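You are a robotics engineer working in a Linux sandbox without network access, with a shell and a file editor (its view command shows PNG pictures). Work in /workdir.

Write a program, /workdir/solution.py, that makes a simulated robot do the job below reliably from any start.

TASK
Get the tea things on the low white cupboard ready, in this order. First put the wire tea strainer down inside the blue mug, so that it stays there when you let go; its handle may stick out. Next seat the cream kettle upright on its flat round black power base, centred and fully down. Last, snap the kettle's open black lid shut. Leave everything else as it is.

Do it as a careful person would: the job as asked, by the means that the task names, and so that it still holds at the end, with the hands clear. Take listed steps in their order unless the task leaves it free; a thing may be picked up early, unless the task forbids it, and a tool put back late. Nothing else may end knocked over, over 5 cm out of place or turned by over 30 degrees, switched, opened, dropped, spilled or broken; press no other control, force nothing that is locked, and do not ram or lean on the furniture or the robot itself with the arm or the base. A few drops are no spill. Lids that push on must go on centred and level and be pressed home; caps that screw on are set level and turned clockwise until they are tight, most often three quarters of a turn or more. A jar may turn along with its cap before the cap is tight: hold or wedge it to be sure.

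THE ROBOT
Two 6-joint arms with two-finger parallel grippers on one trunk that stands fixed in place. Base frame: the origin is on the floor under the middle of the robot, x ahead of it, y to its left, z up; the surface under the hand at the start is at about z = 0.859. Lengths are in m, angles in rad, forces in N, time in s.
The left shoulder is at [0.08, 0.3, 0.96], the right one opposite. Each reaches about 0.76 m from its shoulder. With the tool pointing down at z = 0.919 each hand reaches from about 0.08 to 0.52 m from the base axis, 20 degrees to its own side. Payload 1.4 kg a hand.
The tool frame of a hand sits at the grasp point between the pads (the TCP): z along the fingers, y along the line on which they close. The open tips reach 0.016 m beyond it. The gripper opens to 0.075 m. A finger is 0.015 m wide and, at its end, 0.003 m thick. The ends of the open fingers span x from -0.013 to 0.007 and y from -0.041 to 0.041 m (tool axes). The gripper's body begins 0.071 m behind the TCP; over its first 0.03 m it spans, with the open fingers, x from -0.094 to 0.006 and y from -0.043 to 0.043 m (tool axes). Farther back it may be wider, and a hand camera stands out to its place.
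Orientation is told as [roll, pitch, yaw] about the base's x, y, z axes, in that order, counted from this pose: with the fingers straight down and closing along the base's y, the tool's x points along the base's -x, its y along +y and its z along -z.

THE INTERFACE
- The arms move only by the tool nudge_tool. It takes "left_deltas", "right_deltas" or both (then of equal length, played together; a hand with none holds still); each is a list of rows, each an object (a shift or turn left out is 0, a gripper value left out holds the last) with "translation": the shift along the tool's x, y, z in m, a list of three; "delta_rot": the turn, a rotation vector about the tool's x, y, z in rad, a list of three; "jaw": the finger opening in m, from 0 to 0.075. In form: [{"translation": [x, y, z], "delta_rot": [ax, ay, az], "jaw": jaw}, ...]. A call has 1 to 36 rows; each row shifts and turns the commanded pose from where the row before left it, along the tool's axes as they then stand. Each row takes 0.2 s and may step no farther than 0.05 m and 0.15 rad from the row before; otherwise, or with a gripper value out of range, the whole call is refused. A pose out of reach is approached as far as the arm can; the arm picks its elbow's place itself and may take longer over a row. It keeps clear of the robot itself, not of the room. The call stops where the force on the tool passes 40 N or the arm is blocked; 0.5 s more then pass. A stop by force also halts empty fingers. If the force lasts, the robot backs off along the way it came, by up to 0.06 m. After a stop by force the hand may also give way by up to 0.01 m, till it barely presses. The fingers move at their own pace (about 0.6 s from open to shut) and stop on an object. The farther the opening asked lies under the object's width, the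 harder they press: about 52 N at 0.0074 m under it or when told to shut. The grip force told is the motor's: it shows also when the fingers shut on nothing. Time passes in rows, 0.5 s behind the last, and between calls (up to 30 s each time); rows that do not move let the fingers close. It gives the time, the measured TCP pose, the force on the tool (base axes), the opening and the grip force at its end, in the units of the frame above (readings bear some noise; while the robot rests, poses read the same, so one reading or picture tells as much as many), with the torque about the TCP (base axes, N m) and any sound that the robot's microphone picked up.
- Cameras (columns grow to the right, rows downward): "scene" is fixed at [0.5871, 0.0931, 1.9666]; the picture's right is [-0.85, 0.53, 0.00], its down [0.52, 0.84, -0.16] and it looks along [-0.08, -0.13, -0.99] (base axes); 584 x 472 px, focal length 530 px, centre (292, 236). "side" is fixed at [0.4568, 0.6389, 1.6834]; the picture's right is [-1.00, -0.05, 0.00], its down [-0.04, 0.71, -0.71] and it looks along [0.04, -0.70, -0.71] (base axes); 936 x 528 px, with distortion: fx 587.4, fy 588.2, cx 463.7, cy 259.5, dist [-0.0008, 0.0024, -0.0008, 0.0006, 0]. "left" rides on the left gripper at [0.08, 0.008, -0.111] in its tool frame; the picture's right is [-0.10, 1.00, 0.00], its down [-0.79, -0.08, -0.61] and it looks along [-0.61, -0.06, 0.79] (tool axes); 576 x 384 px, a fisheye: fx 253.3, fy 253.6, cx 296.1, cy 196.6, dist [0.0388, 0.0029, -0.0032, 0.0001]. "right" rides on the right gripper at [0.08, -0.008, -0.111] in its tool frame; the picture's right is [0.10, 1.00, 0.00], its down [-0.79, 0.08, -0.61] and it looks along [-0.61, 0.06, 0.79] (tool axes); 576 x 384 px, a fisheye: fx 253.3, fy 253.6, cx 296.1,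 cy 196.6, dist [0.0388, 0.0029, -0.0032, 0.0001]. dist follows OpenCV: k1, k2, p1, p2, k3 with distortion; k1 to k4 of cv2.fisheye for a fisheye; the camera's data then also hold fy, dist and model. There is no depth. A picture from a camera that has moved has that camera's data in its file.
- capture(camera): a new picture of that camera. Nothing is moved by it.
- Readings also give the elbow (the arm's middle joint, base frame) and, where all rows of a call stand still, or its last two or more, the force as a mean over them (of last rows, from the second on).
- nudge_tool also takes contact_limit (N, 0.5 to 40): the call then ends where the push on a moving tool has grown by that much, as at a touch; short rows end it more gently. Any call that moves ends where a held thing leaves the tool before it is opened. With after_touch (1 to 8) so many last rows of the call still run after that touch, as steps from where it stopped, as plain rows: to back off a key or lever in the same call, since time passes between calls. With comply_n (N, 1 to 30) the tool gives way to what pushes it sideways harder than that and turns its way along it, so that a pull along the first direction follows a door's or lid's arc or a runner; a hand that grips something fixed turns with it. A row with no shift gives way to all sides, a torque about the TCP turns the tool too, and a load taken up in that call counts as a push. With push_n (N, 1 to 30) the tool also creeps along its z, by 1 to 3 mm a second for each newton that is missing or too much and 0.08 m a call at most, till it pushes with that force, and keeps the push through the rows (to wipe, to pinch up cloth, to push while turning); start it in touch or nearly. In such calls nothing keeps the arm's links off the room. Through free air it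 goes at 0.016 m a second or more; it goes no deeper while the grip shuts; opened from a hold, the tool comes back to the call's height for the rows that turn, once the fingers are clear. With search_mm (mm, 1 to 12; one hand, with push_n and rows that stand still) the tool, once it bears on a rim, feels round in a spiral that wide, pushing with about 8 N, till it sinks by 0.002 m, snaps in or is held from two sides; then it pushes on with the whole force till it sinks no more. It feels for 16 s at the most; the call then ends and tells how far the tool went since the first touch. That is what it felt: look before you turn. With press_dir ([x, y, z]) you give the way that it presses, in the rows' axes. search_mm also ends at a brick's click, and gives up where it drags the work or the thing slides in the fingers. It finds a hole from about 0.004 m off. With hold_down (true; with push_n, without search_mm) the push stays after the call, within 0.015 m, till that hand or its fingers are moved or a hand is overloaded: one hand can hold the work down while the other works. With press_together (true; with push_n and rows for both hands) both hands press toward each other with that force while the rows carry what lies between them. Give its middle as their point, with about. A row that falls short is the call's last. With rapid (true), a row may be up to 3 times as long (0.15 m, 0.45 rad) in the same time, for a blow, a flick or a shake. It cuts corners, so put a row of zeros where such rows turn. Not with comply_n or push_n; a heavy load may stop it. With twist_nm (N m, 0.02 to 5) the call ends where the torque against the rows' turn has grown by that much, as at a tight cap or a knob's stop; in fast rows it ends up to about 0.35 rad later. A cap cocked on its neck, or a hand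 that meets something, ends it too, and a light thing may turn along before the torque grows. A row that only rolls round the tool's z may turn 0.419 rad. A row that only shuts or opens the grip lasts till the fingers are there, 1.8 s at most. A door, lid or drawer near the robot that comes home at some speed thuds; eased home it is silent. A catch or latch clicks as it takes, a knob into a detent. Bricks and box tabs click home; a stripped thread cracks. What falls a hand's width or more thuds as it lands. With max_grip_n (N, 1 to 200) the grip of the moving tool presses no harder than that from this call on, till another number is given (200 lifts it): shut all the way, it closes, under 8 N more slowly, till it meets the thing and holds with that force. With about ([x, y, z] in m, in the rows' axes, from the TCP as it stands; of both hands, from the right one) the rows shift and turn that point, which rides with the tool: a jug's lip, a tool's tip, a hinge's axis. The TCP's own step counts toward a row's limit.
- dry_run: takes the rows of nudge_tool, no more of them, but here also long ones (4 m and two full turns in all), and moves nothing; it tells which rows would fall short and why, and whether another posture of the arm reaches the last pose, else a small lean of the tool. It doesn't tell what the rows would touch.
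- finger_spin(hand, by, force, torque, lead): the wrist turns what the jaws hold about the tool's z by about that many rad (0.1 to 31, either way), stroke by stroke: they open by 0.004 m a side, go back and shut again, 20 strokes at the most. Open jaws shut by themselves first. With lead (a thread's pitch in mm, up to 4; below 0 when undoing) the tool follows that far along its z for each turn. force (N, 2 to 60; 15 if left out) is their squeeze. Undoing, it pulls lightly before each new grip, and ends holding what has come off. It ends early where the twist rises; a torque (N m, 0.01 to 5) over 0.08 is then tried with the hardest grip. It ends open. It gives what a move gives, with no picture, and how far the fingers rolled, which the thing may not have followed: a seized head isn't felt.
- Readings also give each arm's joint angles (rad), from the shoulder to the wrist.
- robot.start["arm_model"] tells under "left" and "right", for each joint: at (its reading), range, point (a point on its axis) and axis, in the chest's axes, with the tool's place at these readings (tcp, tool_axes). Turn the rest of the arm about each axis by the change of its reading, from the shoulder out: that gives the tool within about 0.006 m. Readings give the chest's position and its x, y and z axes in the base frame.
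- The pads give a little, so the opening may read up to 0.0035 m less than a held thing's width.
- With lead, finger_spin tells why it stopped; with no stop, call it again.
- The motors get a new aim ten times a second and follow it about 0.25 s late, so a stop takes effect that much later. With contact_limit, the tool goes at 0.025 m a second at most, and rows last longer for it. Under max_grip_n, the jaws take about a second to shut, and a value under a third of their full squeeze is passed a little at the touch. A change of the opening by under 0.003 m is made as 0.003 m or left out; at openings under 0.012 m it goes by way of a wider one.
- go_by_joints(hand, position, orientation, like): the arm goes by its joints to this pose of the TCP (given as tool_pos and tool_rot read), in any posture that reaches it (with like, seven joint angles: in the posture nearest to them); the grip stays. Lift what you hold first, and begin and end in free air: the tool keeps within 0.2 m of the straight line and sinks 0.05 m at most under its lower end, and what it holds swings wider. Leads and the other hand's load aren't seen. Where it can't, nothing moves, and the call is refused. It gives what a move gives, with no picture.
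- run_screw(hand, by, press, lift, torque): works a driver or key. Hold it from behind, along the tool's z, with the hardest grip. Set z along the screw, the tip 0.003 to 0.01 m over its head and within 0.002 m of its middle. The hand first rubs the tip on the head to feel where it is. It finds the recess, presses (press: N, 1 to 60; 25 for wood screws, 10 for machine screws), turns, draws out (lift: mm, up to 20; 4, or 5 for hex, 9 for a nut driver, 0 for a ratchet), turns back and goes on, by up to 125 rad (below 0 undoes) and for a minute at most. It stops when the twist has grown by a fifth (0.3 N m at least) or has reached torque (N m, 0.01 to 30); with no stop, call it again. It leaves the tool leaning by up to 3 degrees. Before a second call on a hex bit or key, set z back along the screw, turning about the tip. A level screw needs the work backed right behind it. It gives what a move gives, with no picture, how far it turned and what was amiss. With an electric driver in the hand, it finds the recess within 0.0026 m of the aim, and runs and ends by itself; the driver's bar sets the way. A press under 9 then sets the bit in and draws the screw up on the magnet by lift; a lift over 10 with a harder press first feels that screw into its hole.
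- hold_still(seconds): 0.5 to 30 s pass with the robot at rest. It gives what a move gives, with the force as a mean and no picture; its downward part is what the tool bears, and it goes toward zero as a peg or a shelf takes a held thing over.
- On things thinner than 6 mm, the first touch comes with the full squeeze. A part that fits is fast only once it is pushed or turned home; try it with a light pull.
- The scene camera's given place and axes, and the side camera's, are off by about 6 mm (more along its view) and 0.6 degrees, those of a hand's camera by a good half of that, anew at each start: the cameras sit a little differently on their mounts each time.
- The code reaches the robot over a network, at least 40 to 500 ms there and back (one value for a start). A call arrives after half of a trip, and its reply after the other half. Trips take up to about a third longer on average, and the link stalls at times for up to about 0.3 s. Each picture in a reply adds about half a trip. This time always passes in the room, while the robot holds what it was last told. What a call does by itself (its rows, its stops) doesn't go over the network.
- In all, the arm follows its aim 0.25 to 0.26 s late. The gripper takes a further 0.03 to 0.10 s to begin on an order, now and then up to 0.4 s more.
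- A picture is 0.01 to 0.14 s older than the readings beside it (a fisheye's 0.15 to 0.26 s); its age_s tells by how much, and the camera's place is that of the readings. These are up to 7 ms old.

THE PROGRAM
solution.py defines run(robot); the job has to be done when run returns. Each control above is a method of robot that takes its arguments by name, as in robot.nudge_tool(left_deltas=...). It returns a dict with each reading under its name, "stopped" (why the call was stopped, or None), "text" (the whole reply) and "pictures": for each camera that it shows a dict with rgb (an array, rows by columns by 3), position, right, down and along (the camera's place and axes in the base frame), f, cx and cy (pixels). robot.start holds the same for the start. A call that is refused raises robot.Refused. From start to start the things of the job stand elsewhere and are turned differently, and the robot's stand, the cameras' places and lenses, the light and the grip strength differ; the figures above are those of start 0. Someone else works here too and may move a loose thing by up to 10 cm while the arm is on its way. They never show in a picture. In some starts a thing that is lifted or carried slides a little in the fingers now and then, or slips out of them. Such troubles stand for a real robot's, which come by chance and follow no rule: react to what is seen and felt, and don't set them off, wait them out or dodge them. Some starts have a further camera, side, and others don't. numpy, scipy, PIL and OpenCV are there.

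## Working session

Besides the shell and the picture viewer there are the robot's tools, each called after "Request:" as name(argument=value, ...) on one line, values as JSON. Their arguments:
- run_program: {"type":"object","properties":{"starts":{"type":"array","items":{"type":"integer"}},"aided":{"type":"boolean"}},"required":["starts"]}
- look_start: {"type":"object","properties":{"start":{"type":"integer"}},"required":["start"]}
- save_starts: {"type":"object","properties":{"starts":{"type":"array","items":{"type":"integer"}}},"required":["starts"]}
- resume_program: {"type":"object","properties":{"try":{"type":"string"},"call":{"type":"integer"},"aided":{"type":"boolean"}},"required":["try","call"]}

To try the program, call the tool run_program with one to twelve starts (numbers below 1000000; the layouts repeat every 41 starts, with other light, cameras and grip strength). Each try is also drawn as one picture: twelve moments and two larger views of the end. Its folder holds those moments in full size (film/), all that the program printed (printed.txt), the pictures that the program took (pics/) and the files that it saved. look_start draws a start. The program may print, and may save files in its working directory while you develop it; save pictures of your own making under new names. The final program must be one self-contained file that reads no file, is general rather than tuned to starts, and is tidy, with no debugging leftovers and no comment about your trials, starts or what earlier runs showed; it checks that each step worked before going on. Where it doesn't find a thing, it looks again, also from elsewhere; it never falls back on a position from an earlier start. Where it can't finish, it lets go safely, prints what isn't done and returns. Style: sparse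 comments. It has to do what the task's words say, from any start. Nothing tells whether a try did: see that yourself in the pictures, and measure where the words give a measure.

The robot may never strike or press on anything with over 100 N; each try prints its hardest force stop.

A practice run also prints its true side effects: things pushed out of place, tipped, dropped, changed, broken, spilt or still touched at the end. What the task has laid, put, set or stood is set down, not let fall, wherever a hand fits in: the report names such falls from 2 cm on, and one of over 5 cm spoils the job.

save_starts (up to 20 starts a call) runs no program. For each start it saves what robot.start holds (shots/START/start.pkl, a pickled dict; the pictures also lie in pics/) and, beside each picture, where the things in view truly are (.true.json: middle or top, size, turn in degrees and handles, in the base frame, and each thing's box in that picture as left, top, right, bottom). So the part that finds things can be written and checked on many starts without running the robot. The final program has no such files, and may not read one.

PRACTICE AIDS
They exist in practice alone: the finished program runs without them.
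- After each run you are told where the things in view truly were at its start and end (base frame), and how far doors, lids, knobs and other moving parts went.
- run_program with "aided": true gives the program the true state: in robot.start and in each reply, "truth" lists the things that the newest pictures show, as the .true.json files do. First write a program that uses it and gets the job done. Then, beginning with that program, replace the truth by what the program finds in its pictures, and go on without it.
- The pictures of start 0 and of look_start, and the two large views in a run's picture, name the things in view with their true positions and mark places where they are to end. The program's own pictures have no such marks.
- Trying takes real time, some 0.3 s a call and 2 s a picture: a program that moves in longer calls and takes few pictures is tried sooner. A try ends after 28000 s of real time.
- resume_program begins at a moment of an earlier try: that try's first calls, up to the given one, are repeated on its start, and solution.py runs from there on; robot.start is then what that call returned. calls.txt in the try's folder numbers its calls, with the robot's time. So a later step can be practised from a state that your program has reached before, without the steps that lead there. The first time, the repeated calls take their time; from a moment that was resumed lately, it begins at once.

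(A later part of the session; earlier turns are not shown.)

```bash
cd /workdir && cat src/i_kettle.py src/j_lid.py
```

```text
# ---------------------------------------------------------------- the kettle

KETTLE_CENTRE = (0.005, 0.0, 0.08)
KETTLE_BALLS = np.array([(0, 0, 0.07, 0.078), (0, 0, 0.15, 0.068), (-0.065, 0, 0.185, 0.014), (0.055, -0.095, 0.024, 0.018)]
                        + [(0.056, y, z, 0.03) for y, z in ((0.035, 0.26), (-0.035, 0.26), (0, 0.295))]
                        + [(x, y, 0.02, 0.03) for x, y, _ in circle(0.05, 0, 10)[0]])
HANDLE_JAW = 0.046
WHOLE_KETTLE = ("kettle", "kettle handle", "kettle lid")
CARRY_HEIGHT = 0.043


def handle_grip(dip, height=0.124):
    """The tool in the kettle's frame: the fingers take the handle's upright and their tips prop the wall."""
    axes = tool_axes(np.pi, dip)
    return pose([np.interp(height, [0.08, 0.19], [0.0686, 0.0554]), 0, height] - axes @ [-0.008, 0, 0.016], axes)


def way_in(grip):
    """How far back from a grip the fingertips are clear of the handle."""
    return (grip[:3, 3] - [0.1225, 0, grip[2, 3]]) @ grip[:3, 2] + 0.045


def upright(K, height):
    return shifted(standing(K[0, 3], K[1, 3], yaw_of(K)), UP * height)


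def hops(*poses):
    return np.concatenate([between(A, B, 0.04, 0.15) for A, B in zip(poses, poses[1:])])


class KettleJob(StrainerJob):
    fouled = False  # The cord lies across the base or props it up.

    def on_base(self, yaw, height=0.0):
        B = self.sight.where("base")
        return B @ pose(UP * (SEAT + height), turn(np.asarray(yaw - yaw_of(B))[..., None] * UP))

    def rate_carry(self, hand, held, kettles):
        load = balls_in_tool(held, KETTLE_BALLS)
        return self.ease(hand, kettles @ np.linalg.inv(held), 0.025, load=load, touch=("table", "base"), skip=WHOLE_KETTLE)

    def plan_seat(self, hand, held):
        """Merit of the best turn for the kettle on its base, and that turn."""
        away = self.sight.where("base")[:3, 3] - arm_root(hand)
        turns = np.arange(-0.9, 0.91, 0.1)
        yaws = np.arctan2(away[1], away[0]) + np.pi + turns
        merit = np.minimum(*(self.rate_carry(hand, held, self.on_base(yaws, height)) for height in (0.0, 0.02)))
        back = backed(self.on_base(yaws) @ np.linalg.inv(held), 0.075)
        merit = np.minimum(merit, self.ease(hand, back, HANDLE_JAW, skip=WHOLE_KETTLE))
        merit -= 0.3 * np.abs(turns)
        return merit.max(), yaws[merit.argmax()]

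    def plan_handle(self, K):
        """Merit, hand and grip of the best hold for carrying a kettle that stands at K."""
        best = (-1.0, None, None)
        for hand in SIDE:
            self.furnish(hand).things["kettle"] = K
            for dip in (0.56, 0.48, 0.4):
                grip = handle_grip(dip)
                merit = self.ease(hand, backed(K @ grip, np.array([[0.0], [0.075]])), HANDLE_JAW, 0.008, skip=WHOLE_KETTLE[:2]).min()
                merit = min(merit, self.plan_seat(hand, np.linalg.inv(grip))[0]) - 1.5 * (0.56 - dip)
                best = max(best, (merit, hand, grip), key=lambda b: b[0])
        return best

    def plan_turn(self):
        """Hand, grip and way for turning the kettle on the cupboard, by its handle, which is taken from the side."""
        K, best = self.sight.where("kettle"), (-9.0, None)
        skews, dips, heights = combinations(np.arange(-0.3, 0.41, 0.1), np.arange(0.1, 0.7, 0.1), [0.1, 0.125])
        for hand, side in SIDE.items():
            grips = pose(0.1225 * X_AXIS + UP * heights[:, None], tool_axes(side * (skews - np.pi / 2), dips))
            angles = np.arange(0, min(side * (np.pi - yaw_of(K)) % (2 * np.pi), 2.5), 0.15)[:, None]
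            for shift in [np.zeros(3), *circle(0.025, 0, 8)[0]]:
                room = self.furnish(hand)
                kettles = shifted(K @ pose(np.zeros(3), turn(side * angles * UP)), shift * np.minimum(angles / 0.6, 1))
                gaps = (room.distance(place(kettles, KETTLE_BALLS[:, :3]), ("table", *WHOLE_KETTLE)) - KETTLE_BALLS[:, 3]).min(1)
                gaps = np.minimum(gaps - min(gaps[0] - 0.005, 0), kettles[:, 0, 3] - room.front - 0.075)
                ease = []
                for room.things["kettle"] in kettles:
                    tools = room.things["kettle"] @ grips
                    ease.append(self.ease(hand, np.stack([tools, backed(tools, 0.045)]), HANDLE_JAW, 0.008, skip=("kettle handle",)))
                on_way, clear_of = np.moveaxis(ease, 1, 0)
                ease = np.minimum(np.minimum.accumulate(np.minimum(on_way, gaps[:, None] / 0.01)), np.minimum(clear_of, clear_of[0]))
                merit = np.where((ease > 0.15) & (angles > 0.3), np.minimum(ease, 0.8) + 0.5 * angles, -99) - 4 * np.linalg.norm(shift)
                step, i = np.unravel_index(merit.argmax(), merit.shape)
                merit = merit[step, i] + max(self.plan_handle(kettles[step])[0], 0)
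                best = max(best, (merit, (hand, grips[i], kettles[1:step + 1])), key=lambda b: b[0])
        if best[1] is None:
            raise Trouble("the kettle's handle is out of reach")
        return best[1]

    def plan_carry(self, hand, start, goal):
        self.furnish(hand)
        held, middle, best = self.sight.value["kettle"], shifted(goal, (start - goal)[:3, 3] / 2), (-9.0, None)
        for width in np.linspace(0, 1, 60):
            d = self.rng.normal(size=3) * width
            via = middle @ pose(0.07 * d * [1, 1, 0], turn(UP * (0.3 * d[2] + wrap(yaw_of(start) - yaw_of(goal)) / 2)))
            path = hops(start, via, goal) if width else hops(start, goal)
            merit = self.rate_carry(hand, held, path)
            best = max(best, (0.7 * merit.min() + 0.3 * merit.mean() - 0.02 * len(path), path), key=lambda b: b[0])
        return best[1]

    def take_handle(self, hand, grip):
        sight = self.sight

        def tool_at(distance):
            return backed(sight.where("kettle") @ grip, distance)

        self.go_home(other(hand))
        self.furnish(hand)
        near = way_in(grip)
        far = max(near + 0.035, near, key=lambda distance: min(self.ease(hand, tool_at(distance)[None], HANDLE_JAW)[0], 0.5))
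        self.travel(hand, tool_at(far), HANDLE_JAW)
        self.look(hand, "kettle")
        self.settle(hand, tool_at(near), 0.002)
        self.look(hand, "kettle")
        self.handled.add("kettle")
        self.slide(hand, tool_at(0.007))
        self.settle(hand, tool_at(0.0), tries=2)
        self.grip(hand, 0.0)
        sight.loosen("kettle", [0.002, 0.002, 0.001, 0.01, 0.01, 0.03])
        self.look(hand)
        sight.hand_over("kettle", hand, [0.001] * 3 + [0.01] * 3)
        self.load[hand] = balls_in_tool(sight.value["kettle"], KETTLE_BALLS)
        self.weight, self.bias, self.hold = 0.0, np.zeros(6), sight.jaw[hand]
        if "kettle" in self.doubted or not 0.014 < sight.jaw[hand] < 0.027:
            raise Lost("the kettle's handle isn't in the fingers")

    def aim_past(self, hand, K):
        """Aims the joints past the kettle's pose K by as much as they give under its weight and their friction."""
        sight = self.sight
        held, slack = sight.value["kettle"], SLACK + self.weight * SLACK_PER_NEWTON
        q = inverse(hand, K @ np.linalg.inv(held))[0] - sight.value[hand + " joints"]
        way = np.clip((q - sight.joints[hand]) / 0.003, -1, 1)
        return self.command(hand, q + self.weight * sag(hand, q, spot(held, KETTLE_CENTRE)) + self.bias + 0.85 * slack * way)

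    def bear(self, hand, K, hanging=True):
        """Takes the kettle toward K; while it hangs free, the joints' lag tells its weight."""
        sight = self.sight
        before = sight.joints[hand]
        stopped = self.aim_past(hand, K)
        if stopped or abs(sight.jaw[hand] - self.hold) > 0.002:
            self.doubted.add("kettle")
            raise Lost(f"the kettle can't be carried on: {stopped or 'it has slipped in the fingers'}")
        if hanging:
            give = sag(hand, sight.joints[hand], spot(sight.value["kettle"], KETTLE_CENTRE))
            moved, slack = sight.joints[hand] - before, SLACK + self.weight * SLACK_PER_NEWTON
            rest = self.lag(hand) - self.weight * give - self.bias
            rest -= np.where(np.abs(moved) > 0.002, slack * np.sign(moved), np.clip(rest, -slack, slack))
            more = (rest * give / slack**2).sum() / (give**2 / slack**2).sum()
            more = np.clip(more, -0.5, 0.5)
            self.weight += more
            self.bias = np.clip(self.bias + 0.7 * (rest - more * give), -0.025, 0.025)

    def check_kettle(self, hand, *needed):
        sight = self.sight
        sight.loosen("kettle", [0.001, 0.001, 0.002, 0.02, 0.04, 0.02], (0.11, 0, 0.16))
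        sight.loosen(hand + " joints", [0.003, 0.006, 0.006, 0.006, 0.005, 0.005])
        self.look(hand, "kettle", *needed)

    def lift_kettle(self, hand):
        sight = self.sight
        K = sight.where("kettle")
        goal = upright(K, K[2, 3] - TABLE + 0.022)
        for self.weight in (3.5, 7.0):
            self.bear(hand, shifted(K, 0.001 * self.weight * UP), hanging=False)
        for self.weight in np.arange(9.0, 16.0, 1.0):
            self.bear(hand, goal, hanging=False)
            self.check_kettle(hand)
            K = sight.where("kettle")
            if K[2, 3] - 0.078 * np.sin(tilt_of(K)) > goal[2, 3] - 0.014:
                return
        raise Lost("the kettle doesn't come up")

    def seating(self):
        """How far the kettle is off the middle of its base, how far above its seat, and how much it leans."""
        K = np.linalg.inv(self.sight.where("base")) @ self.sight.where("kettle")
        return np.linalg.norm(K[:2, 3]), K[2, 3] - SEAT, tilt_of(K)

    def kettle_is_seated(self, lenience):
        """A kettle that has caught on the base's rim stands some millimetres high or leans by a few degrees."""
        off, above, lean = self.seating()
        down = above < 0.013 if self.fouled else max(above, 0) / 0.0033 + lean / 0.043 < 1.25 + 0.45 * lenience
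        return off < 0.003 * (1 + lenience + self.fouled) and down and not self.doubted & {"kettle", "base"}

    def base_from_above(self):
        poses = self.sight.now("scene", self.last["scene"])
        return (np.linalg.inv(poses["camera"]) @ poses["base"])[:2, 3]

    def base_has_moved(self):
        return "base" in self.doubted or np.linalg.norm(self.base_from_above() - self.base_was) > 0.018

    def size_up_base(self, hand):
        """A base that has shifted may have ridden up on its cord; a near view tells how it leans."""
        sight = self.sight
        away = sight.where("base")[:3, 3] - arm_root(hand)
        near = backed(pose(sight.where("base")[:3, 3], tool_axes(np.arctan2(away[1], away[0]), 0.7)), 0.3)
        self.travel(hand, self.vantage(hand, near, "base"))
        picture = self.picture(hand)
        sight.choose_lie(hand, picture, self.last["scene"].pose[:3, 3], "base", [np.eye(4), *PROPPED],
                         [0.008, 0.008, 0.004, 0.05, 0.05, 0.001])
        self.take_in(hand, picture)
        if tilt_of(sight.where("base")) > 0.08:
            self.fouled = True
        else:
            sight.put("base", upright(sight.where("base"), 0.0))
        self.go_home(hand)
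        self.look("scene", "base")
        self.base_was = self.base_from_above()

    def expect_base_to_give(self):
        """A propped base tips about half way back over its low edge under the kettle."""
        B = self.sight.where("base")
        edge = B[:3, 3] + 0.089 * unit(B[:3, 2] * [1, 1, 0])
        give = turn(np.cross(B[:3, 2], UP) / 2)
        self.sight.put("base", pose(edge + give @ (B[:3, 3] - edge), give @ B[:3, :3]), [0.003, 0.003, 0.004, 0.04, 0.04, 0.001])
        self.watched.discard("base")

    def carry(self, hand, goal, outward):
        sight = self.sight
        height = CARRY_HEIGHT + 0.034 * self.fouled
        self.bear(hand, upright(sight.where("kettle"), height))
        self.check_kettle(hand)
        path = self.plan_carry(hand, upright(sight.where("kettle"), height), upright(goal, height))
        # A short first step turns the joints' friction round while the kettle is still in the clear.
        for K in [between(upright(sight.where("kettle"), height), path[0], 0.015)[0], *path]:
            self.bear(hand, K)
            self.check_kettle(hand)
            self.look("scene")
            if outward and self.base_has_moved():
                raise Lost("the base has moved")
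            if outward and np.linalg.norm((sight.where("kettle") - K)[:2, 3]) > 0.018:
                raise Lost("something is in the kettle's way")

    def seat_error(self):
        B = self.sight.where("base")
        return B[:3, :2] @ spot(np.linalg.inv(B), self.sight.where("kettle")[:3, 3])[:2]

    def lower_on_base(self, hand):
        """Centres the kettle just over its seat and lets it down; a miss is allowed for the next time."""
        yaw, allowance = yaw_of(self.sight.where("kettle")), np.zeros(3)
        hover, propped = 0.028 if self.fouled else 0.01, tilt_of(self.sight.where("base")) > 0.15
        if propped:
            self.expect_base_to_give()
        for K in between(self.sight.where("kettle"), self.on_base(yaw, hover), 0.025, 0.08)[:-1]:
            self.bear(hand, K)
        for attempt in range(4):
            for _ in range(4):
                self.bear(hand, shifted(self.on_base(yaw, hover), allowance))
                self.check_kettle(hand, "base")
                self.look("scene")
                miss = np.linalg.norm(self.seat_error() - allowance)
                if miss < 0.0025:
                    break
            if miss > 0.008:
                raise Lost("the kettle can't be centred over the base")
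            weight = self.weight
            for height in np.linspace(hover - 0.008, 0.002, round(hover / 0.01)):
                self.bear(hand, shifted(self.on_base(yaw, height), allowance), hanging=False)
            self.weight = 0.65 * weight
            self.bear(hand, shifted(self.on_base(yaw), allowance), hanging=False)
            self.check_kettle(hand, "base")
            self.look("scene")
            if attempt == 3 or propped or self.kettle_is_seated(0.0):
                return
            allowance -= 0.5 * np.clip(self.seat_error(), -0.005, 0.005)
            self.weight = weight
            self.bear(hand, self.on_base(yaw, hover + 0.008), hanging=False)

    def bring_to_base(self, hand):
        sight = self.sight
        origin = sight.where("kettle")
        self.look("scene")
        if self.base_has_moved():
            raise Lost("the base has moved")
        self.lift_kettle(hand)
        try:
            if self.seating()[0] > 0.015:
                self.furnish(hand)
                self.carry(hand, self.on_base(self.plan_seat(hand, sight.value["kettle"])[1]), outward=True)
            self.lower_on_base(hand)
        except Lost:
            if "kettle" not in self.doubted:
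                self.carry(hand, origin, outward=False)
            raise
        finally:
            self.watched.add("base")

    def turn_kettle(self, hand, kettles):
        for part in np.array_split(kettles, 1 + len(kettles) // 5):
            stopped = self.slide(hand, *part @ np.linalg.inv(self.sight.value["kettle"]))
            if stopped:
                raise Lost(f"the kettle doesn't turn: {stopped}")
            self.sight.loosen("kettle", [0.002, 0.002, 0.002, 0.02, 0.02, 0.1], (0.1225, 0, 0.11))
            self.check_kettle(hand)

    def set_kettle_down(self, hand):
        """Lets the kettle down where it is, hands its weight over and draws back."""
        sight = self.sight
        K, flex = sight.where("kettle"), self.weight * FLEX_PER_NEWTON
        if not self.kettle_is_seated(1.0):
            K = kettle_at_rest(upright(K, 0.0), sight.where("base"))
        way_down = [(T, 1.0) for T in between(sight.where("kettle"), K, 0.018, 0.1)[:-1]]
        for T, share in way_down + [(K, 0.85), (K, 0.55), (K, 0.0)]:
            self.weight, self.bias = share * self.weight, share * self.bias
            if sight.jaw[hand] > 0.012:
                self.aim_past(hand, T)
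        self.command(hand, sight.joints[hand])
        back = way_in(np.linalg.inv(sight.value["kettle"])) + 0.005
        self.let_go(hand, "kettle", HANDLE_JAW)
        sight.value[hand + " joints"] = sight.value[hand + " joints"] - flex
        sight.loosen(hand + " joints", [0.003, 0.008, 0.008, 0.008, 0.005, 0.005])
        sight.loosen("kettle", [0.002, 0.002, 0.004, 0.02, 0.02, 0.02])
        self.slide(hand, backed(self.tool(hand), back))
        self.look(hand)
        self.look("scene")

    def put_kettle_on_base(self):
        sight, hand = self.sight, None
        self.find("base")
        self.base_was, self.fouled = self.base_from_above(), sight.cord_across_base(self.last["scene"])
        for attempt in range(8):
            try:
                self.find("kettle", "base", "mug", "blender")
                if self.kettle_is_seated(0.1 + 0.15 * attempt):
                    if self.fouled:
                        print("The base's cord is in the way, so the kettle may not sit level and fully down.")
                    return
                if hand and self.base_has_moved():
                    self.size_up_base(hand)
                merit, hand, grip = self.plan_handle(sight.where("kettle"))
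                if merit < 0.1:
                    hand, grip, way_round = self.plan_turn()
                try:
                    self.take_handle(hand, grip)
                    if merit < 0.1:
                        self.turn_kettle(hand, way_round)
                    else:
                        self.bring_to_base(hand)
                finally:
                    if "kettle" in sight.holder:
                        self.set_kettle_down(hand)
            except Lost as reason:
                print(f"Trying again: {reason}.")
        raise Trouble("the kettle isn't seated on its base")
# ---------------------------------------------------------------- the lid

LID_JAW = 0.045
TIPS = np.array([0.003, 0.0, 0.015])
LID_FALLS = 1.0


def lid_touch(K, angle, reach, axes, gap=0.0):
    """Tool poses with a fingertip on either side of the knob, reach from the hinge and gap over the lid."""
    L = K @ lid_pose(angle)
    return pose(spot(L, [0.06, 0, 0.007 + gap]) - np.asarray(reach)[..., None] * L[:3, 0] - axes @ TIPS, axes)


class LidJob(KettleJob):
    def plan_touch(self, *angles):
        """The best hand, reach and tool axes for touching the lid at these angles."""
        K, best = self.sight.where("kettle"), (-9.0, None)
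        turns, dips, reach = combinations(np.arange(-0.9, 0.91, 0.1), np.arange(0.0, 0.9, 0.07), [0.052, 0.062, 0.072, 0.083])
        axes = tool_axes(yaw_of(K) + np.pi + turns, dips)
        tools = np.stack([lid_touch(K, angle, reach, axes, gap) for angle in angles for gap in (0.0, 0.03)])
        for hand in SIDE:
            self.furnish(hand)
            ease = self.ease(hand, tools, LID_JAW, 0.015, touch=("kettle",), skip=("kettle lid",)).min(0)
            merit = ease * (1 + np.minimum(dips, 0.3) + 0.2 * dips + 20 * (reach - 0.075) - 0.2 * np.abs(turns))
            merit = np.where(ease > 0.1, merit - 0.3 * np.abs(inverse(hand, tools[0])[0][:, 4:]).sum(1), -9)
            i = merit.argmax()
            best = max(best, (merit[i], (hand, reach[i], axes[i])), key=lambda b: b[0])
        if best[1] is None:
            raise Trouble("the kettle's lid is out of reach")
        return best[1]

    def tip_lid(self):
        """Pushes the lid over until it drops onto its catch."""
        hand, reach, axes = self.plan_touch(LID_OPEN, LID_FALLS)

        def tool_at(angle, gap=0.0):
            return lid_touch(self.sight.where("kettle"), angle, reach, axes, gap)

        self.go_home(other(hand))
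        self.travel(hand, tool_at(LID_OPEN, 0.03), LID_JAW)
        for end in (LID_FALLS, 0.75, 0.5, None):
            self.look(hand)
            if not self.sight.lid_is_up(hand, self.last[hand]):
                self.room.lid_open, self.sight.lid = False, LID_AJAR
                return
            if end:
                self.slide(hand, *map(tool_at, np.linspace(LID_OPEN, end, 4)), step=0.008)
                self.slide(hand, tool_at(LID_OPEN, 0.03))
        raise Trouble("the kettle's lid doesn't come down")

    def press_lid(self):
        """Bears down on the lid, harder step by step, until its catch clicks."""
        sight = self.sight
        hand, reach, axes = self.plan_touch(LID_AJAR)

        def tool_at(gap):
            return lid_touch(sight.where("kettle"), LID_AJAR, reach, axes, gap)

        self.go_home(other(hand))
        self.travel(hand, tool_at(0.03), LID_JAW)
        self.look(hand)
        self.settle(hand, tool_at(0.008), 0.002, TIPS)
        self.slide(hand, tool_at(0.0))
        q = inverse(hand, tool_at(-0.005))[0] - sight.value[hand + " joints"]
        for force in (2, 5, 8, 11, 14, 17, 19, 21, 23):
            if self.clicks:
                break
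            stopped = self.command(hand, q - force * sag(hand, q, TIPS))
            if stopped or np.linalg.norm((spot(self.tool(hand), TIPS) - spot(tool_at(0.0), TIPS))[:2]) > 0.012:
                break
        for force in np.linspace(0, force, 1 + force // 7, endpoint=False)[::-1]:
            self.command(hand, q - force * sag(hand, q, TIPS))
        self.slide(hand, tool_at(0.035))
        self.look(hand)

    def shut_lid(self):
        self.clicks = 0
        for _ in range(4):
            try:
                self.find("kettle")
                if self.room.lid_open:
                    self.tip_lid()
                self.press_lid()
                if self.clicks:
                    return
            except Lost as reason:
                print(f"Trying again: {reason}.")
        raise Trouble("the lid's catch hasn't clicked")
```

```bash
cd /workdir && export OMP_NUM_THREADS=1 && cat dev/vs.py && cat dev/exp19.py && cat dev/load.py && ls runs | tail -20 && python dev/vs.py 054_start9 11 15 27
```

```text
import sys,glob,cv2,numpy as np
d=sorted(glob.glob('/workdir/runs/'+sys.argv[1]+'*'),key=len)[0]; fs=sorted(glob.glob(d+'/v*.jpg'),key=lambda f:int(f.split('/v')[-1][:-4]))
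if len(sys.argv)>2: fs=[f'{d}/v{int(k):02d}.jpg' for k in sys.argv[2:]]
ims=[cv2.imread(f) for f in fs]; ims=[cv2.resize(i,(int(i.shape[1]*384/i.shape[0]),384),interpolation=cv2.INTER_AREA) if i.shape[0]!=384 else i for i in ims]
nc=3 if len(ims)>4 else 2; H=384;W=max(i.shape[1] for i in ims); M=np.zeros((-(-len(ims)//nc)*H,nc*W,3),'u1')
for k,i in enumerate(ims): M[k//nc*H:k//nc*H+i.shape[0],k%nc*W:k%nc*W+i.shape[1]]=i
cv2.imwrite('/tmp/m1.png',M)
_mh=Sight.match_handle
def _m(self,views,draws):
    m,T=_mh(self,views,draws); print('  note match',round(m,2),'yaw',round(yaw_of(T)*57.3),'tilt',round(tilt_of(T)*57.3),[round(float(self.mesh_in_mouth(c,p)),2) for c,p in views.items()]); return m,T
Sight.match_handle=_m
def truth(B,tag):
    th={t['name']+('T' if 'top' in t else ''):t for t in B.robot.capture(camera='scene').get('truth',[])}
    t=th.get('tea strainer'); m=th.get('mugT')
    if t and m: print('  note TRUE',tag,(np.array(t['centre'])-m['top']+[0,0,0.007]).round(3),t.get('yaw'),t.get('tilt'))
    else: print('  note TRUE',tag,'unseen')
_low=StrainerJob.lower_into_mug; DROPS=[1]
def _l(self,hand,down):
    if not DROPS[0]: return _low(self,hand,down)
    DROPS[0]-=1; rng=np.random.default_rng(int(abs(self.sight.value['mug'][0,3])*1e6))
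    if MODE=='mug': self.slide(hand,shifted(down,np.r_[rng.normal(size=2)*0.012,rng.uniform(0.1,0.13)]))
    else:
        for k in range(50):
            T=shifted(down,0.13*UP+rng.uniform(0.3,0.8)*(self.picked_at-down)[:3,3]*[1,1,0]+rng.normal(size=3)*[0.025,0.025,0])
            if self.ease(hand,T[None],0.035,skip=('strainer',),load=self.load[hand])[0]>0.4: break
        self.travel(hand,T)
    self.grip(hand,0.03); self.robot.hold_still(seconds=1); self.grip(hand,0.0); raise Lost('staged drop')
StrainerJob.lower_into_mug=_l
_in=StrainerJob.strainer_is_in
def _i(self):
    r=_in(self); truth(self,f'judged {r}'); return r
StrainerJob.strainer_is_in=_i
def run(robot):
    B=Job(robot)
    try: B.get_ready(); B.put_strainer_in_mug(); print('DONE')
    except Trouble as e: print('TROUBLE',e)
    pad()
MODE='path'
import sys,time; sys.path[:0]=['/workdir/dev']
from common import *
for _f in sorted(glob.glob('/workdir/src/[a-y]_*.py')): exec(compile(open(_f).read(),_f,'exec'))
def draw(sight,camera,pic,k=1.5,names=None):
    im=cv2.resize((255*(pic.data['rgb']/255.)**0.7).astype('u1'),None,fx=k,fy=k,interpolation=cv2.INTER_CUBIC); poses=sight.now(camera,pic)
    for n in names or THINGS:
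        if n not in poses: continue
        t=sight.in_view(pic,poses,n)[0]
        if len(t)<2: continue
        uv,nn=pic.project(np.linalg.inv(poses['camera'])@poses[n],t); d,q=pic.nearest_edges(uv,nn,t[:,9],2)
        for u,dd,qq in zip(uv,d,q): cv2.circle(im,tuple(np.round((u+0.5)*k-0.5).astype(int)),1,(0,255,0) if qq>0.3 and abs(dd)<1.3 else (255,0,0),-1)
    return im[::-1,::-1].copy() if pic.fisheye else im
def sheet(ims,nc,out='/tmp/m1.png'):
    H=max(i.shape[0] for i in ims);W=max(i.shape[1] for i in ims); M=np.zeros((-(-len(ims)//nc)*H,nc*W,3),'u1')
    for k,i in enumerate(ims): M[k//nc*H:k//nc*H+i.shape[0],k%nc*W:k%nc*W+i.shape[1]]=i
    cv2.imwrite(out,M[...,::-1])
def true_pose(tr,n):
    T=standing(*tr[n]); return T@pose([0.045,0,0],np.eye(3))@LYING if n=='strainer' else T
def replay(run,k):
    camera,data,pre=pickle.load(open(sorted(glob.glob(f'/workdir/runs/{run}*'),key=len)[0]+f'/p{k:02d}.pkl','rb'))
    S=Sight(); S.restore(pre[0]); S.holder,S.joints,S.jaw,S.lid=pre[1:5]; p=Picture(data); S.prepare(camera,p); S.doubted=pre[5]
    return S,camera,p
def rectify(S,camera,p,T,xs,ys,px=0.00025):
    X,Y=np.meshgrid(np.arange(*xs,px),np.arange(*ys,px)); P=np.stack([X,Y,0*X],-1).reshape(-1,3)
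    uv=p.pixels(place(np.linalg.inv(S.now(camera,p)['camera'])@T,P)).reshape(X.shape+(2,)).astype('f4')
    return cv2.remap((255*(p.data['rgb']/255.)**0.7).astype('u1'),uv,None,cv2.INTER_CUBIC)
class Fake:
    def __init__(s,st): s.start=st
def rejob(run,k,cls=None):
    S,c,p=replay(run,k); S.update(c,p,[n for n in THINGS if n not in S.doubted]); B=(cls or Job)(Fake(load_start(0))); B.sight=S; B.doubted=set(); B.last[c]=p
    for n,h in S.holder.items(): B.load[h]=balls_in_tool(S.value[n],STRAINER_BALLS if n=='strainer' else KETTLE_BALLS)
    return B
def parts(B,hand,q,jaw,load=None):
    c,r=robot_balls(hand,q,jaw,load); allp=("kettle","kettle handle","kettle lid","mug","base","strainer","blender"); o={}
    g=B.room.distance(c,allp+('table',))-r; o['room']=(round(g.min(),3),int(g.argmin())); o['table']=round((c[:,2]-r-TABLE).min(),3)
    for n in allp:
        T=B.room.things.get(n.split()[0])
        if T is not None:
            g=from_part(n,(c-T[:3,3])@T[:3,:3])-r
            if g.min()<0.03: o[n]=(round(g.min(),3),int(g.argmin()))
    return {k:(tuple(map(float,v)) if type(v)==tuple else float(v)) for k,v in o.items()}
049_start6
049_start7
049_start8
050_start215
051_start215
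052_start215
053_start0
053_start2
053_start3
053_start4
053_start7
053_start8
054_start10
054_start11
054_start13
054_start14
054_start17
054_start18
054_start19
054_start9
```

View /tmp/m1.png

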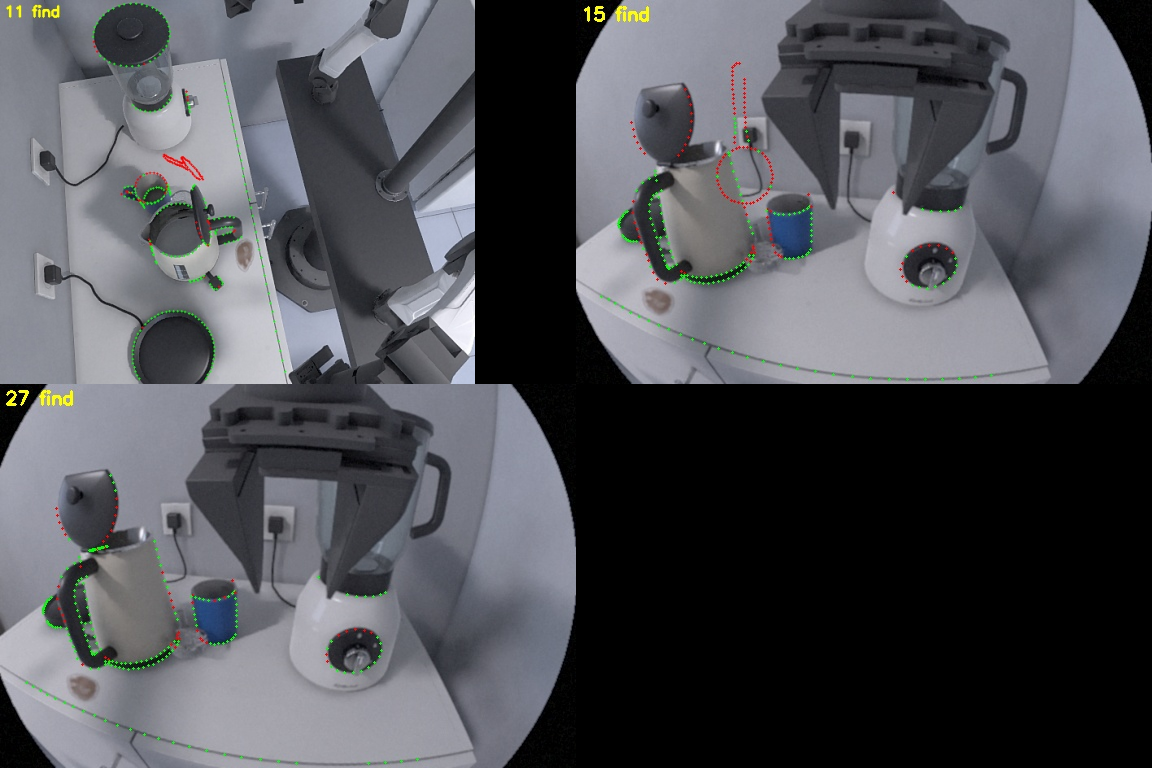

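```bash
cd /workdir && export OMP_NUM_THREADS=1 && python dev/vs.py 054_start18 17 18 20 && cp /tmp/m1.png /tmp/a1.png && python dev/vs.py 054_start17 22 23 24 27 && cp /tmp/m1.png /tmp/a2.png && python dev/vs.py 054_start19 12 13 17 19 && cp /tmp/m1.png /tmp/a3.png
```

```text
(no output)
```

View /tmp/a1.png

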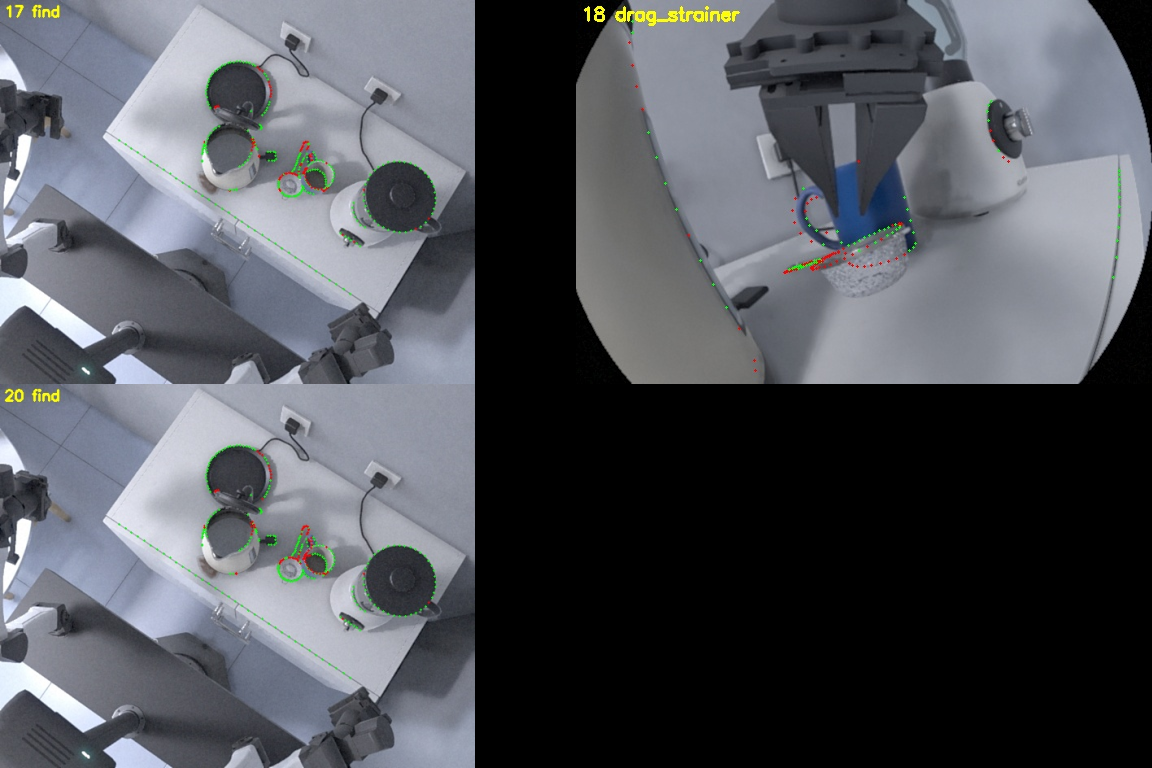

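View /tmp/a2.png

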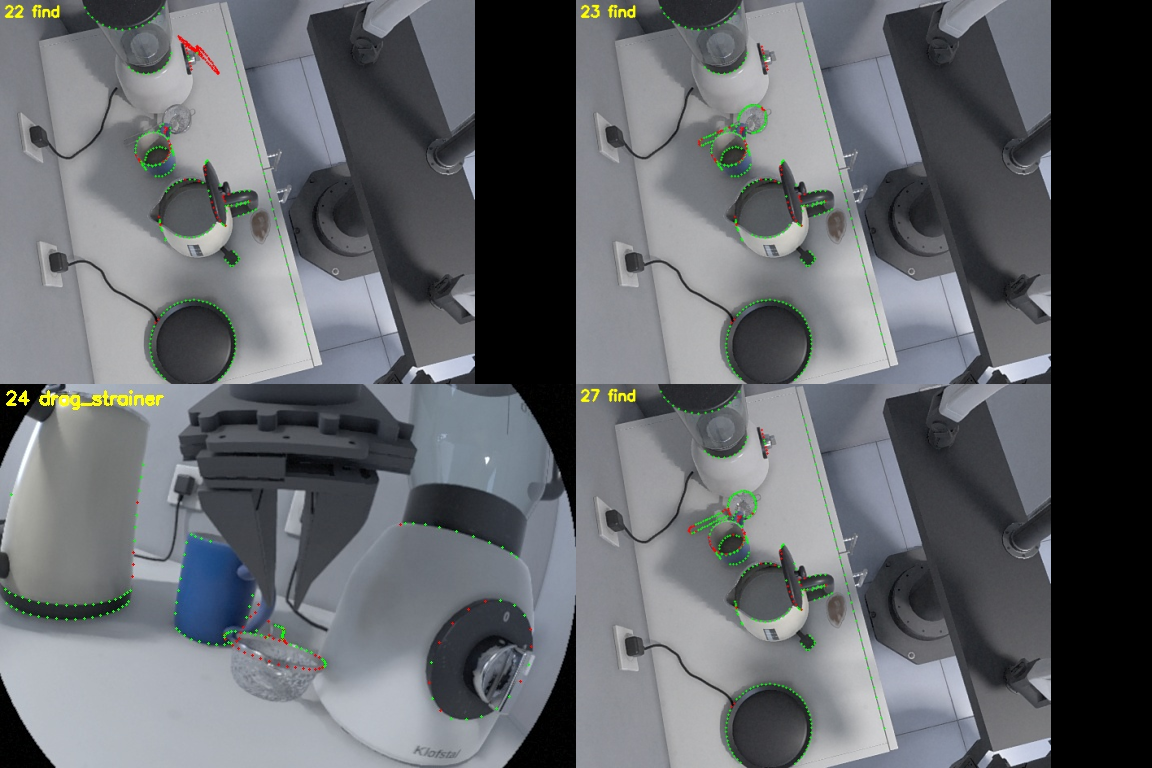

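View /tmp/a3.png

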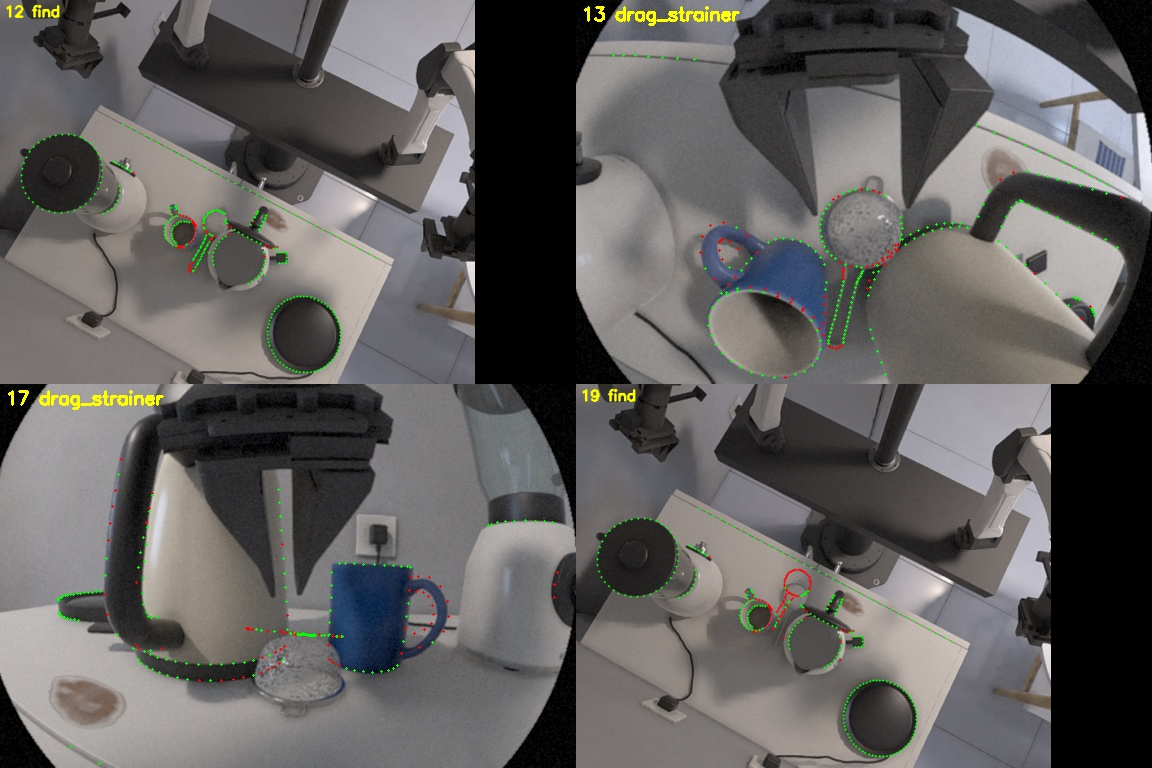

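```bash
cd /workdir && ls -la dev keep | head -90 && grep -il "cord" dev/*.py && ls runs | tr '\n' ' '
```

```text
dev:
total 212
drwxr-xr-x  3 agent agent 4096 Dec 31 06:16 .
drwxr-xr-x 10 agent agent 4096 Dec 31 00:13 ..
drwxr-xr-x  2 agent agent 4096 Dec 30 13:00 __pycache__
-rw-r--r--  1 agent agent  828 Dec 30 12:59 armprobe.py
-rwxr-xr-x  1 agent agent  300 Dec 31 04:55 brief.sh
-rwxr-xr-x  1 agent agent  343 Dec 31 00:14 build.sh
-rw-r--r--  1 agent agent 1218 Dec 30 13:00 common.py
-rw-r--r--  1 agent agent  936 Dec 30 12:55 crop.py
-rw-r--r--  1 agent agent  329 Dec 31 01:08 cs.py
-rw-r--r--  1 agent agent 4654 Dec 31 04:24 devlib.py
-rw-r--r--  1 agent agent  436 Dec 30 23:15 ed.py
-rw-r--r--  1 agent agent 1342 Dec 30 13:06 errmodel.py
-rw-r--r--  1 agent agent 2027 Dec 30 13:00 exp1.py
-rw-r--r--  1 agent agent  529 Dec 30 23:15 exp10.py
-rw-r--r--  1 agent agent  388 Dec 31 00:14 exp11.py
-rw-r--r--  1 agent agent  179 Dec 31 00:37 exp12.py
-rw-r--r--  1 agent agent  229 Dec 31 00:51 exp13.py
-rw-r--r--  1 agent agent 1875 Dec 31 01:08 exp14.py
-rw-r--r--  1 agent agent 2371 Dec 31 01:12 exp15.py
-rw-r--r--  1 agent agent 2278 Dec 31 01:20 exp16.py
-rw-r--r--  1 agent agent 1555 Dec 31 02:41 exp17.py
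-rw-r--r--  1 agent agent 1298 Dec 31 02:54 exp18.py
-rw-r--r--  1 agent agent 1637 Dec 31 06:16 exp19.py
-rw-r--r--  1 agent agent 2225 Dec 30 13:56 exp2.py
-rw-r--r--  1 agent agent  907 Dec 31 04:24 exp20.py
-rw-r--r--  1 agent agent 1344 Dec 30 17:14 exp3.py
-rw-r--r--  1 agent agent 1650 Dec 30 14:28 exp4.py
-rw-r--r--  1 agent agent 2527 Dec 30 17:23 exp5.py
-rw-r--r--  1 agent agent 1795 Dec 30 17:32 exp6.py
-rw-r--r--  1 agent agent  340 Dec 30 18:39 exp7.py
-rw-r--r--  1 agent agent  442 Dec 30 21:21 exp8.py
-rw-r--r--  1 agent agent 1123 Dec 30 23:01 exp9.py
-rw-r--r--  1 agent agent 3521 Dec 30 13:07 fingerfit.py
-rw-r--r--  1 agent agent 1385 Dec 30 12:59 handview.py
-rw-r--r--  1 agent agent  643 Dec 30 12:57 kin0.py
-rw-r--r--  1 agent agent 2754 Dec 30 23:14 load.py
-rw-r--r--  1 agent agent  584 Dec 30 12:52 mont.py
-rwxr-xr-x  1 agent agent  137 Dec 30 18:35 pr.sh
-rw-r--r--  1 agent agent  803 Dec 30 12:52 rect.py
-rw-r--r--  1 agent agent 1318 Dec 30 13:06 shape.pkl
-rw-r--r--  1 agent agent 4022 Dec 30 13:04 shapefit.py
-rw-r--r--  1 agent agent 8111 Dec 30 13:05 shapefit_lib.py
-rw-r--r--  1 agent agent 1005 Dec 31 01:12 shots.py
-rwxr-xr-x  1 agent agent  238 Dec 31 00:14 sum.sh
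-rw-r--r--  1 agent agent 1067 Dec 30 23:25 t_agree.py
-rw-r--r--  1 agent agent  948 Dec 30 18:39 t_detect.py
-rw-r--r--  1 agent agent 1249 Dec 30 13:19 t_hand.py
-rw-r--r--  1 agent agent  897 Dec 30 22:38 t_lid.py
-rw-r--r--  1 agent agent 1006 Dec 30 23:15 t_plan.py
-rw-r--r--  1 agent agent 1243 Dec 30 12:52 table.py
-rw-r--r--  1 agent agent  626 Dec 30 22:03 vs.py

keep:
total 212
drwxr-xr-x  8 agent agent  4096 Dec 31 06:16 .
drwxr-xr-x 10 agent agent  4096 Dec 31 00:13 ..
-rw-r--r--  1 agent agent 87008 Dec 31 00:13 solution_030.py
-rw-r--r--  1 agent agent 93088 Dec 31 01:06 solution_035.py
drwxr-xr-x  2 agent agent  4096 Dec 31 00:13 src_030
drwxr-xr-x  2 agent agent  4096 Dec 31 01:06 src_035
drwxr-xr-x  2 agent agent  4096 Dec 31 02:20 src_043
drwxr-xr-x  2 agent agent  4096 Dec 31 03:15 src_046
drwxr-xr-x  2 agent agent  4096 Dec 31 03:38 src_047
drwxr-xr-x  2 agent agent  4096 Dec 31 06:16 src_053
dev/exp14.py
dev/exp15.py
dev/exp16.py
dev/shots.py
dev/table.py
003_start0 004_start2 004_start3 005_start2 006_start2 007_start2 008_start2 009_start2 010_start2 011_start2 012_start7 013_start7 014_start7 015_start2 016_start7 017_start7 018_start16 018_start3 019_start10 019_start16 019_start5 020_start12 020_start7 021_start12 021_start7 022_start2 022_start31 023_start2 023_start24 023_start31 024_start24 024_start30 025_start31 026_start2 027_start0 027_start1 027_start4 027_start6 028_start0 028_start10 028_start4 028_start9 029_start23 029_start32 029_start38 029_start5 030_start3 030_start7 031_start10 031_start11 031_start13 031_start14 031_start16 031_start17 031_start19 031_start2 031_start20 031_start8 032_start17 033_start32 034_start15 034_start18 035_start21 035_start22 035_start25 035_start26 035_start27 035_start28 035_start29 035_start31 036_start38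 037_start23 037_start24 037_start30 037_start32 037_start38 037_start5 038_start24 038_start30 040_start23 040_start24 040_start30 040_start32 040_start38 040_start5 041_start24 041_start30 042_start65 042_start71 043_start15 043_start17 043_start18 043_start33 043_start34 043_start35 043_start36 043_start37 043_start39 044_start36 045_start36 046_start117 046_start118 046_start18 046_start35 046_start36 046_start59 046_start76 046_start77 047_start205 047_start206 047_start207 047_start208 047_start209 047_start211 047_start212 047_start213 047_start214 047_start215 048_start215 049_start0 049_start1 049_start2 049_start3 049_start4 049_start6 049_start7 049_start8 050_start215 051_start215 052_start215 053_start0 053_start2 053_start3 053_start4 053_start7 053_start8 054_start10 054_start11 054_start13 054_start14 054_start17 054_start18 054_start19 054_start9 
```

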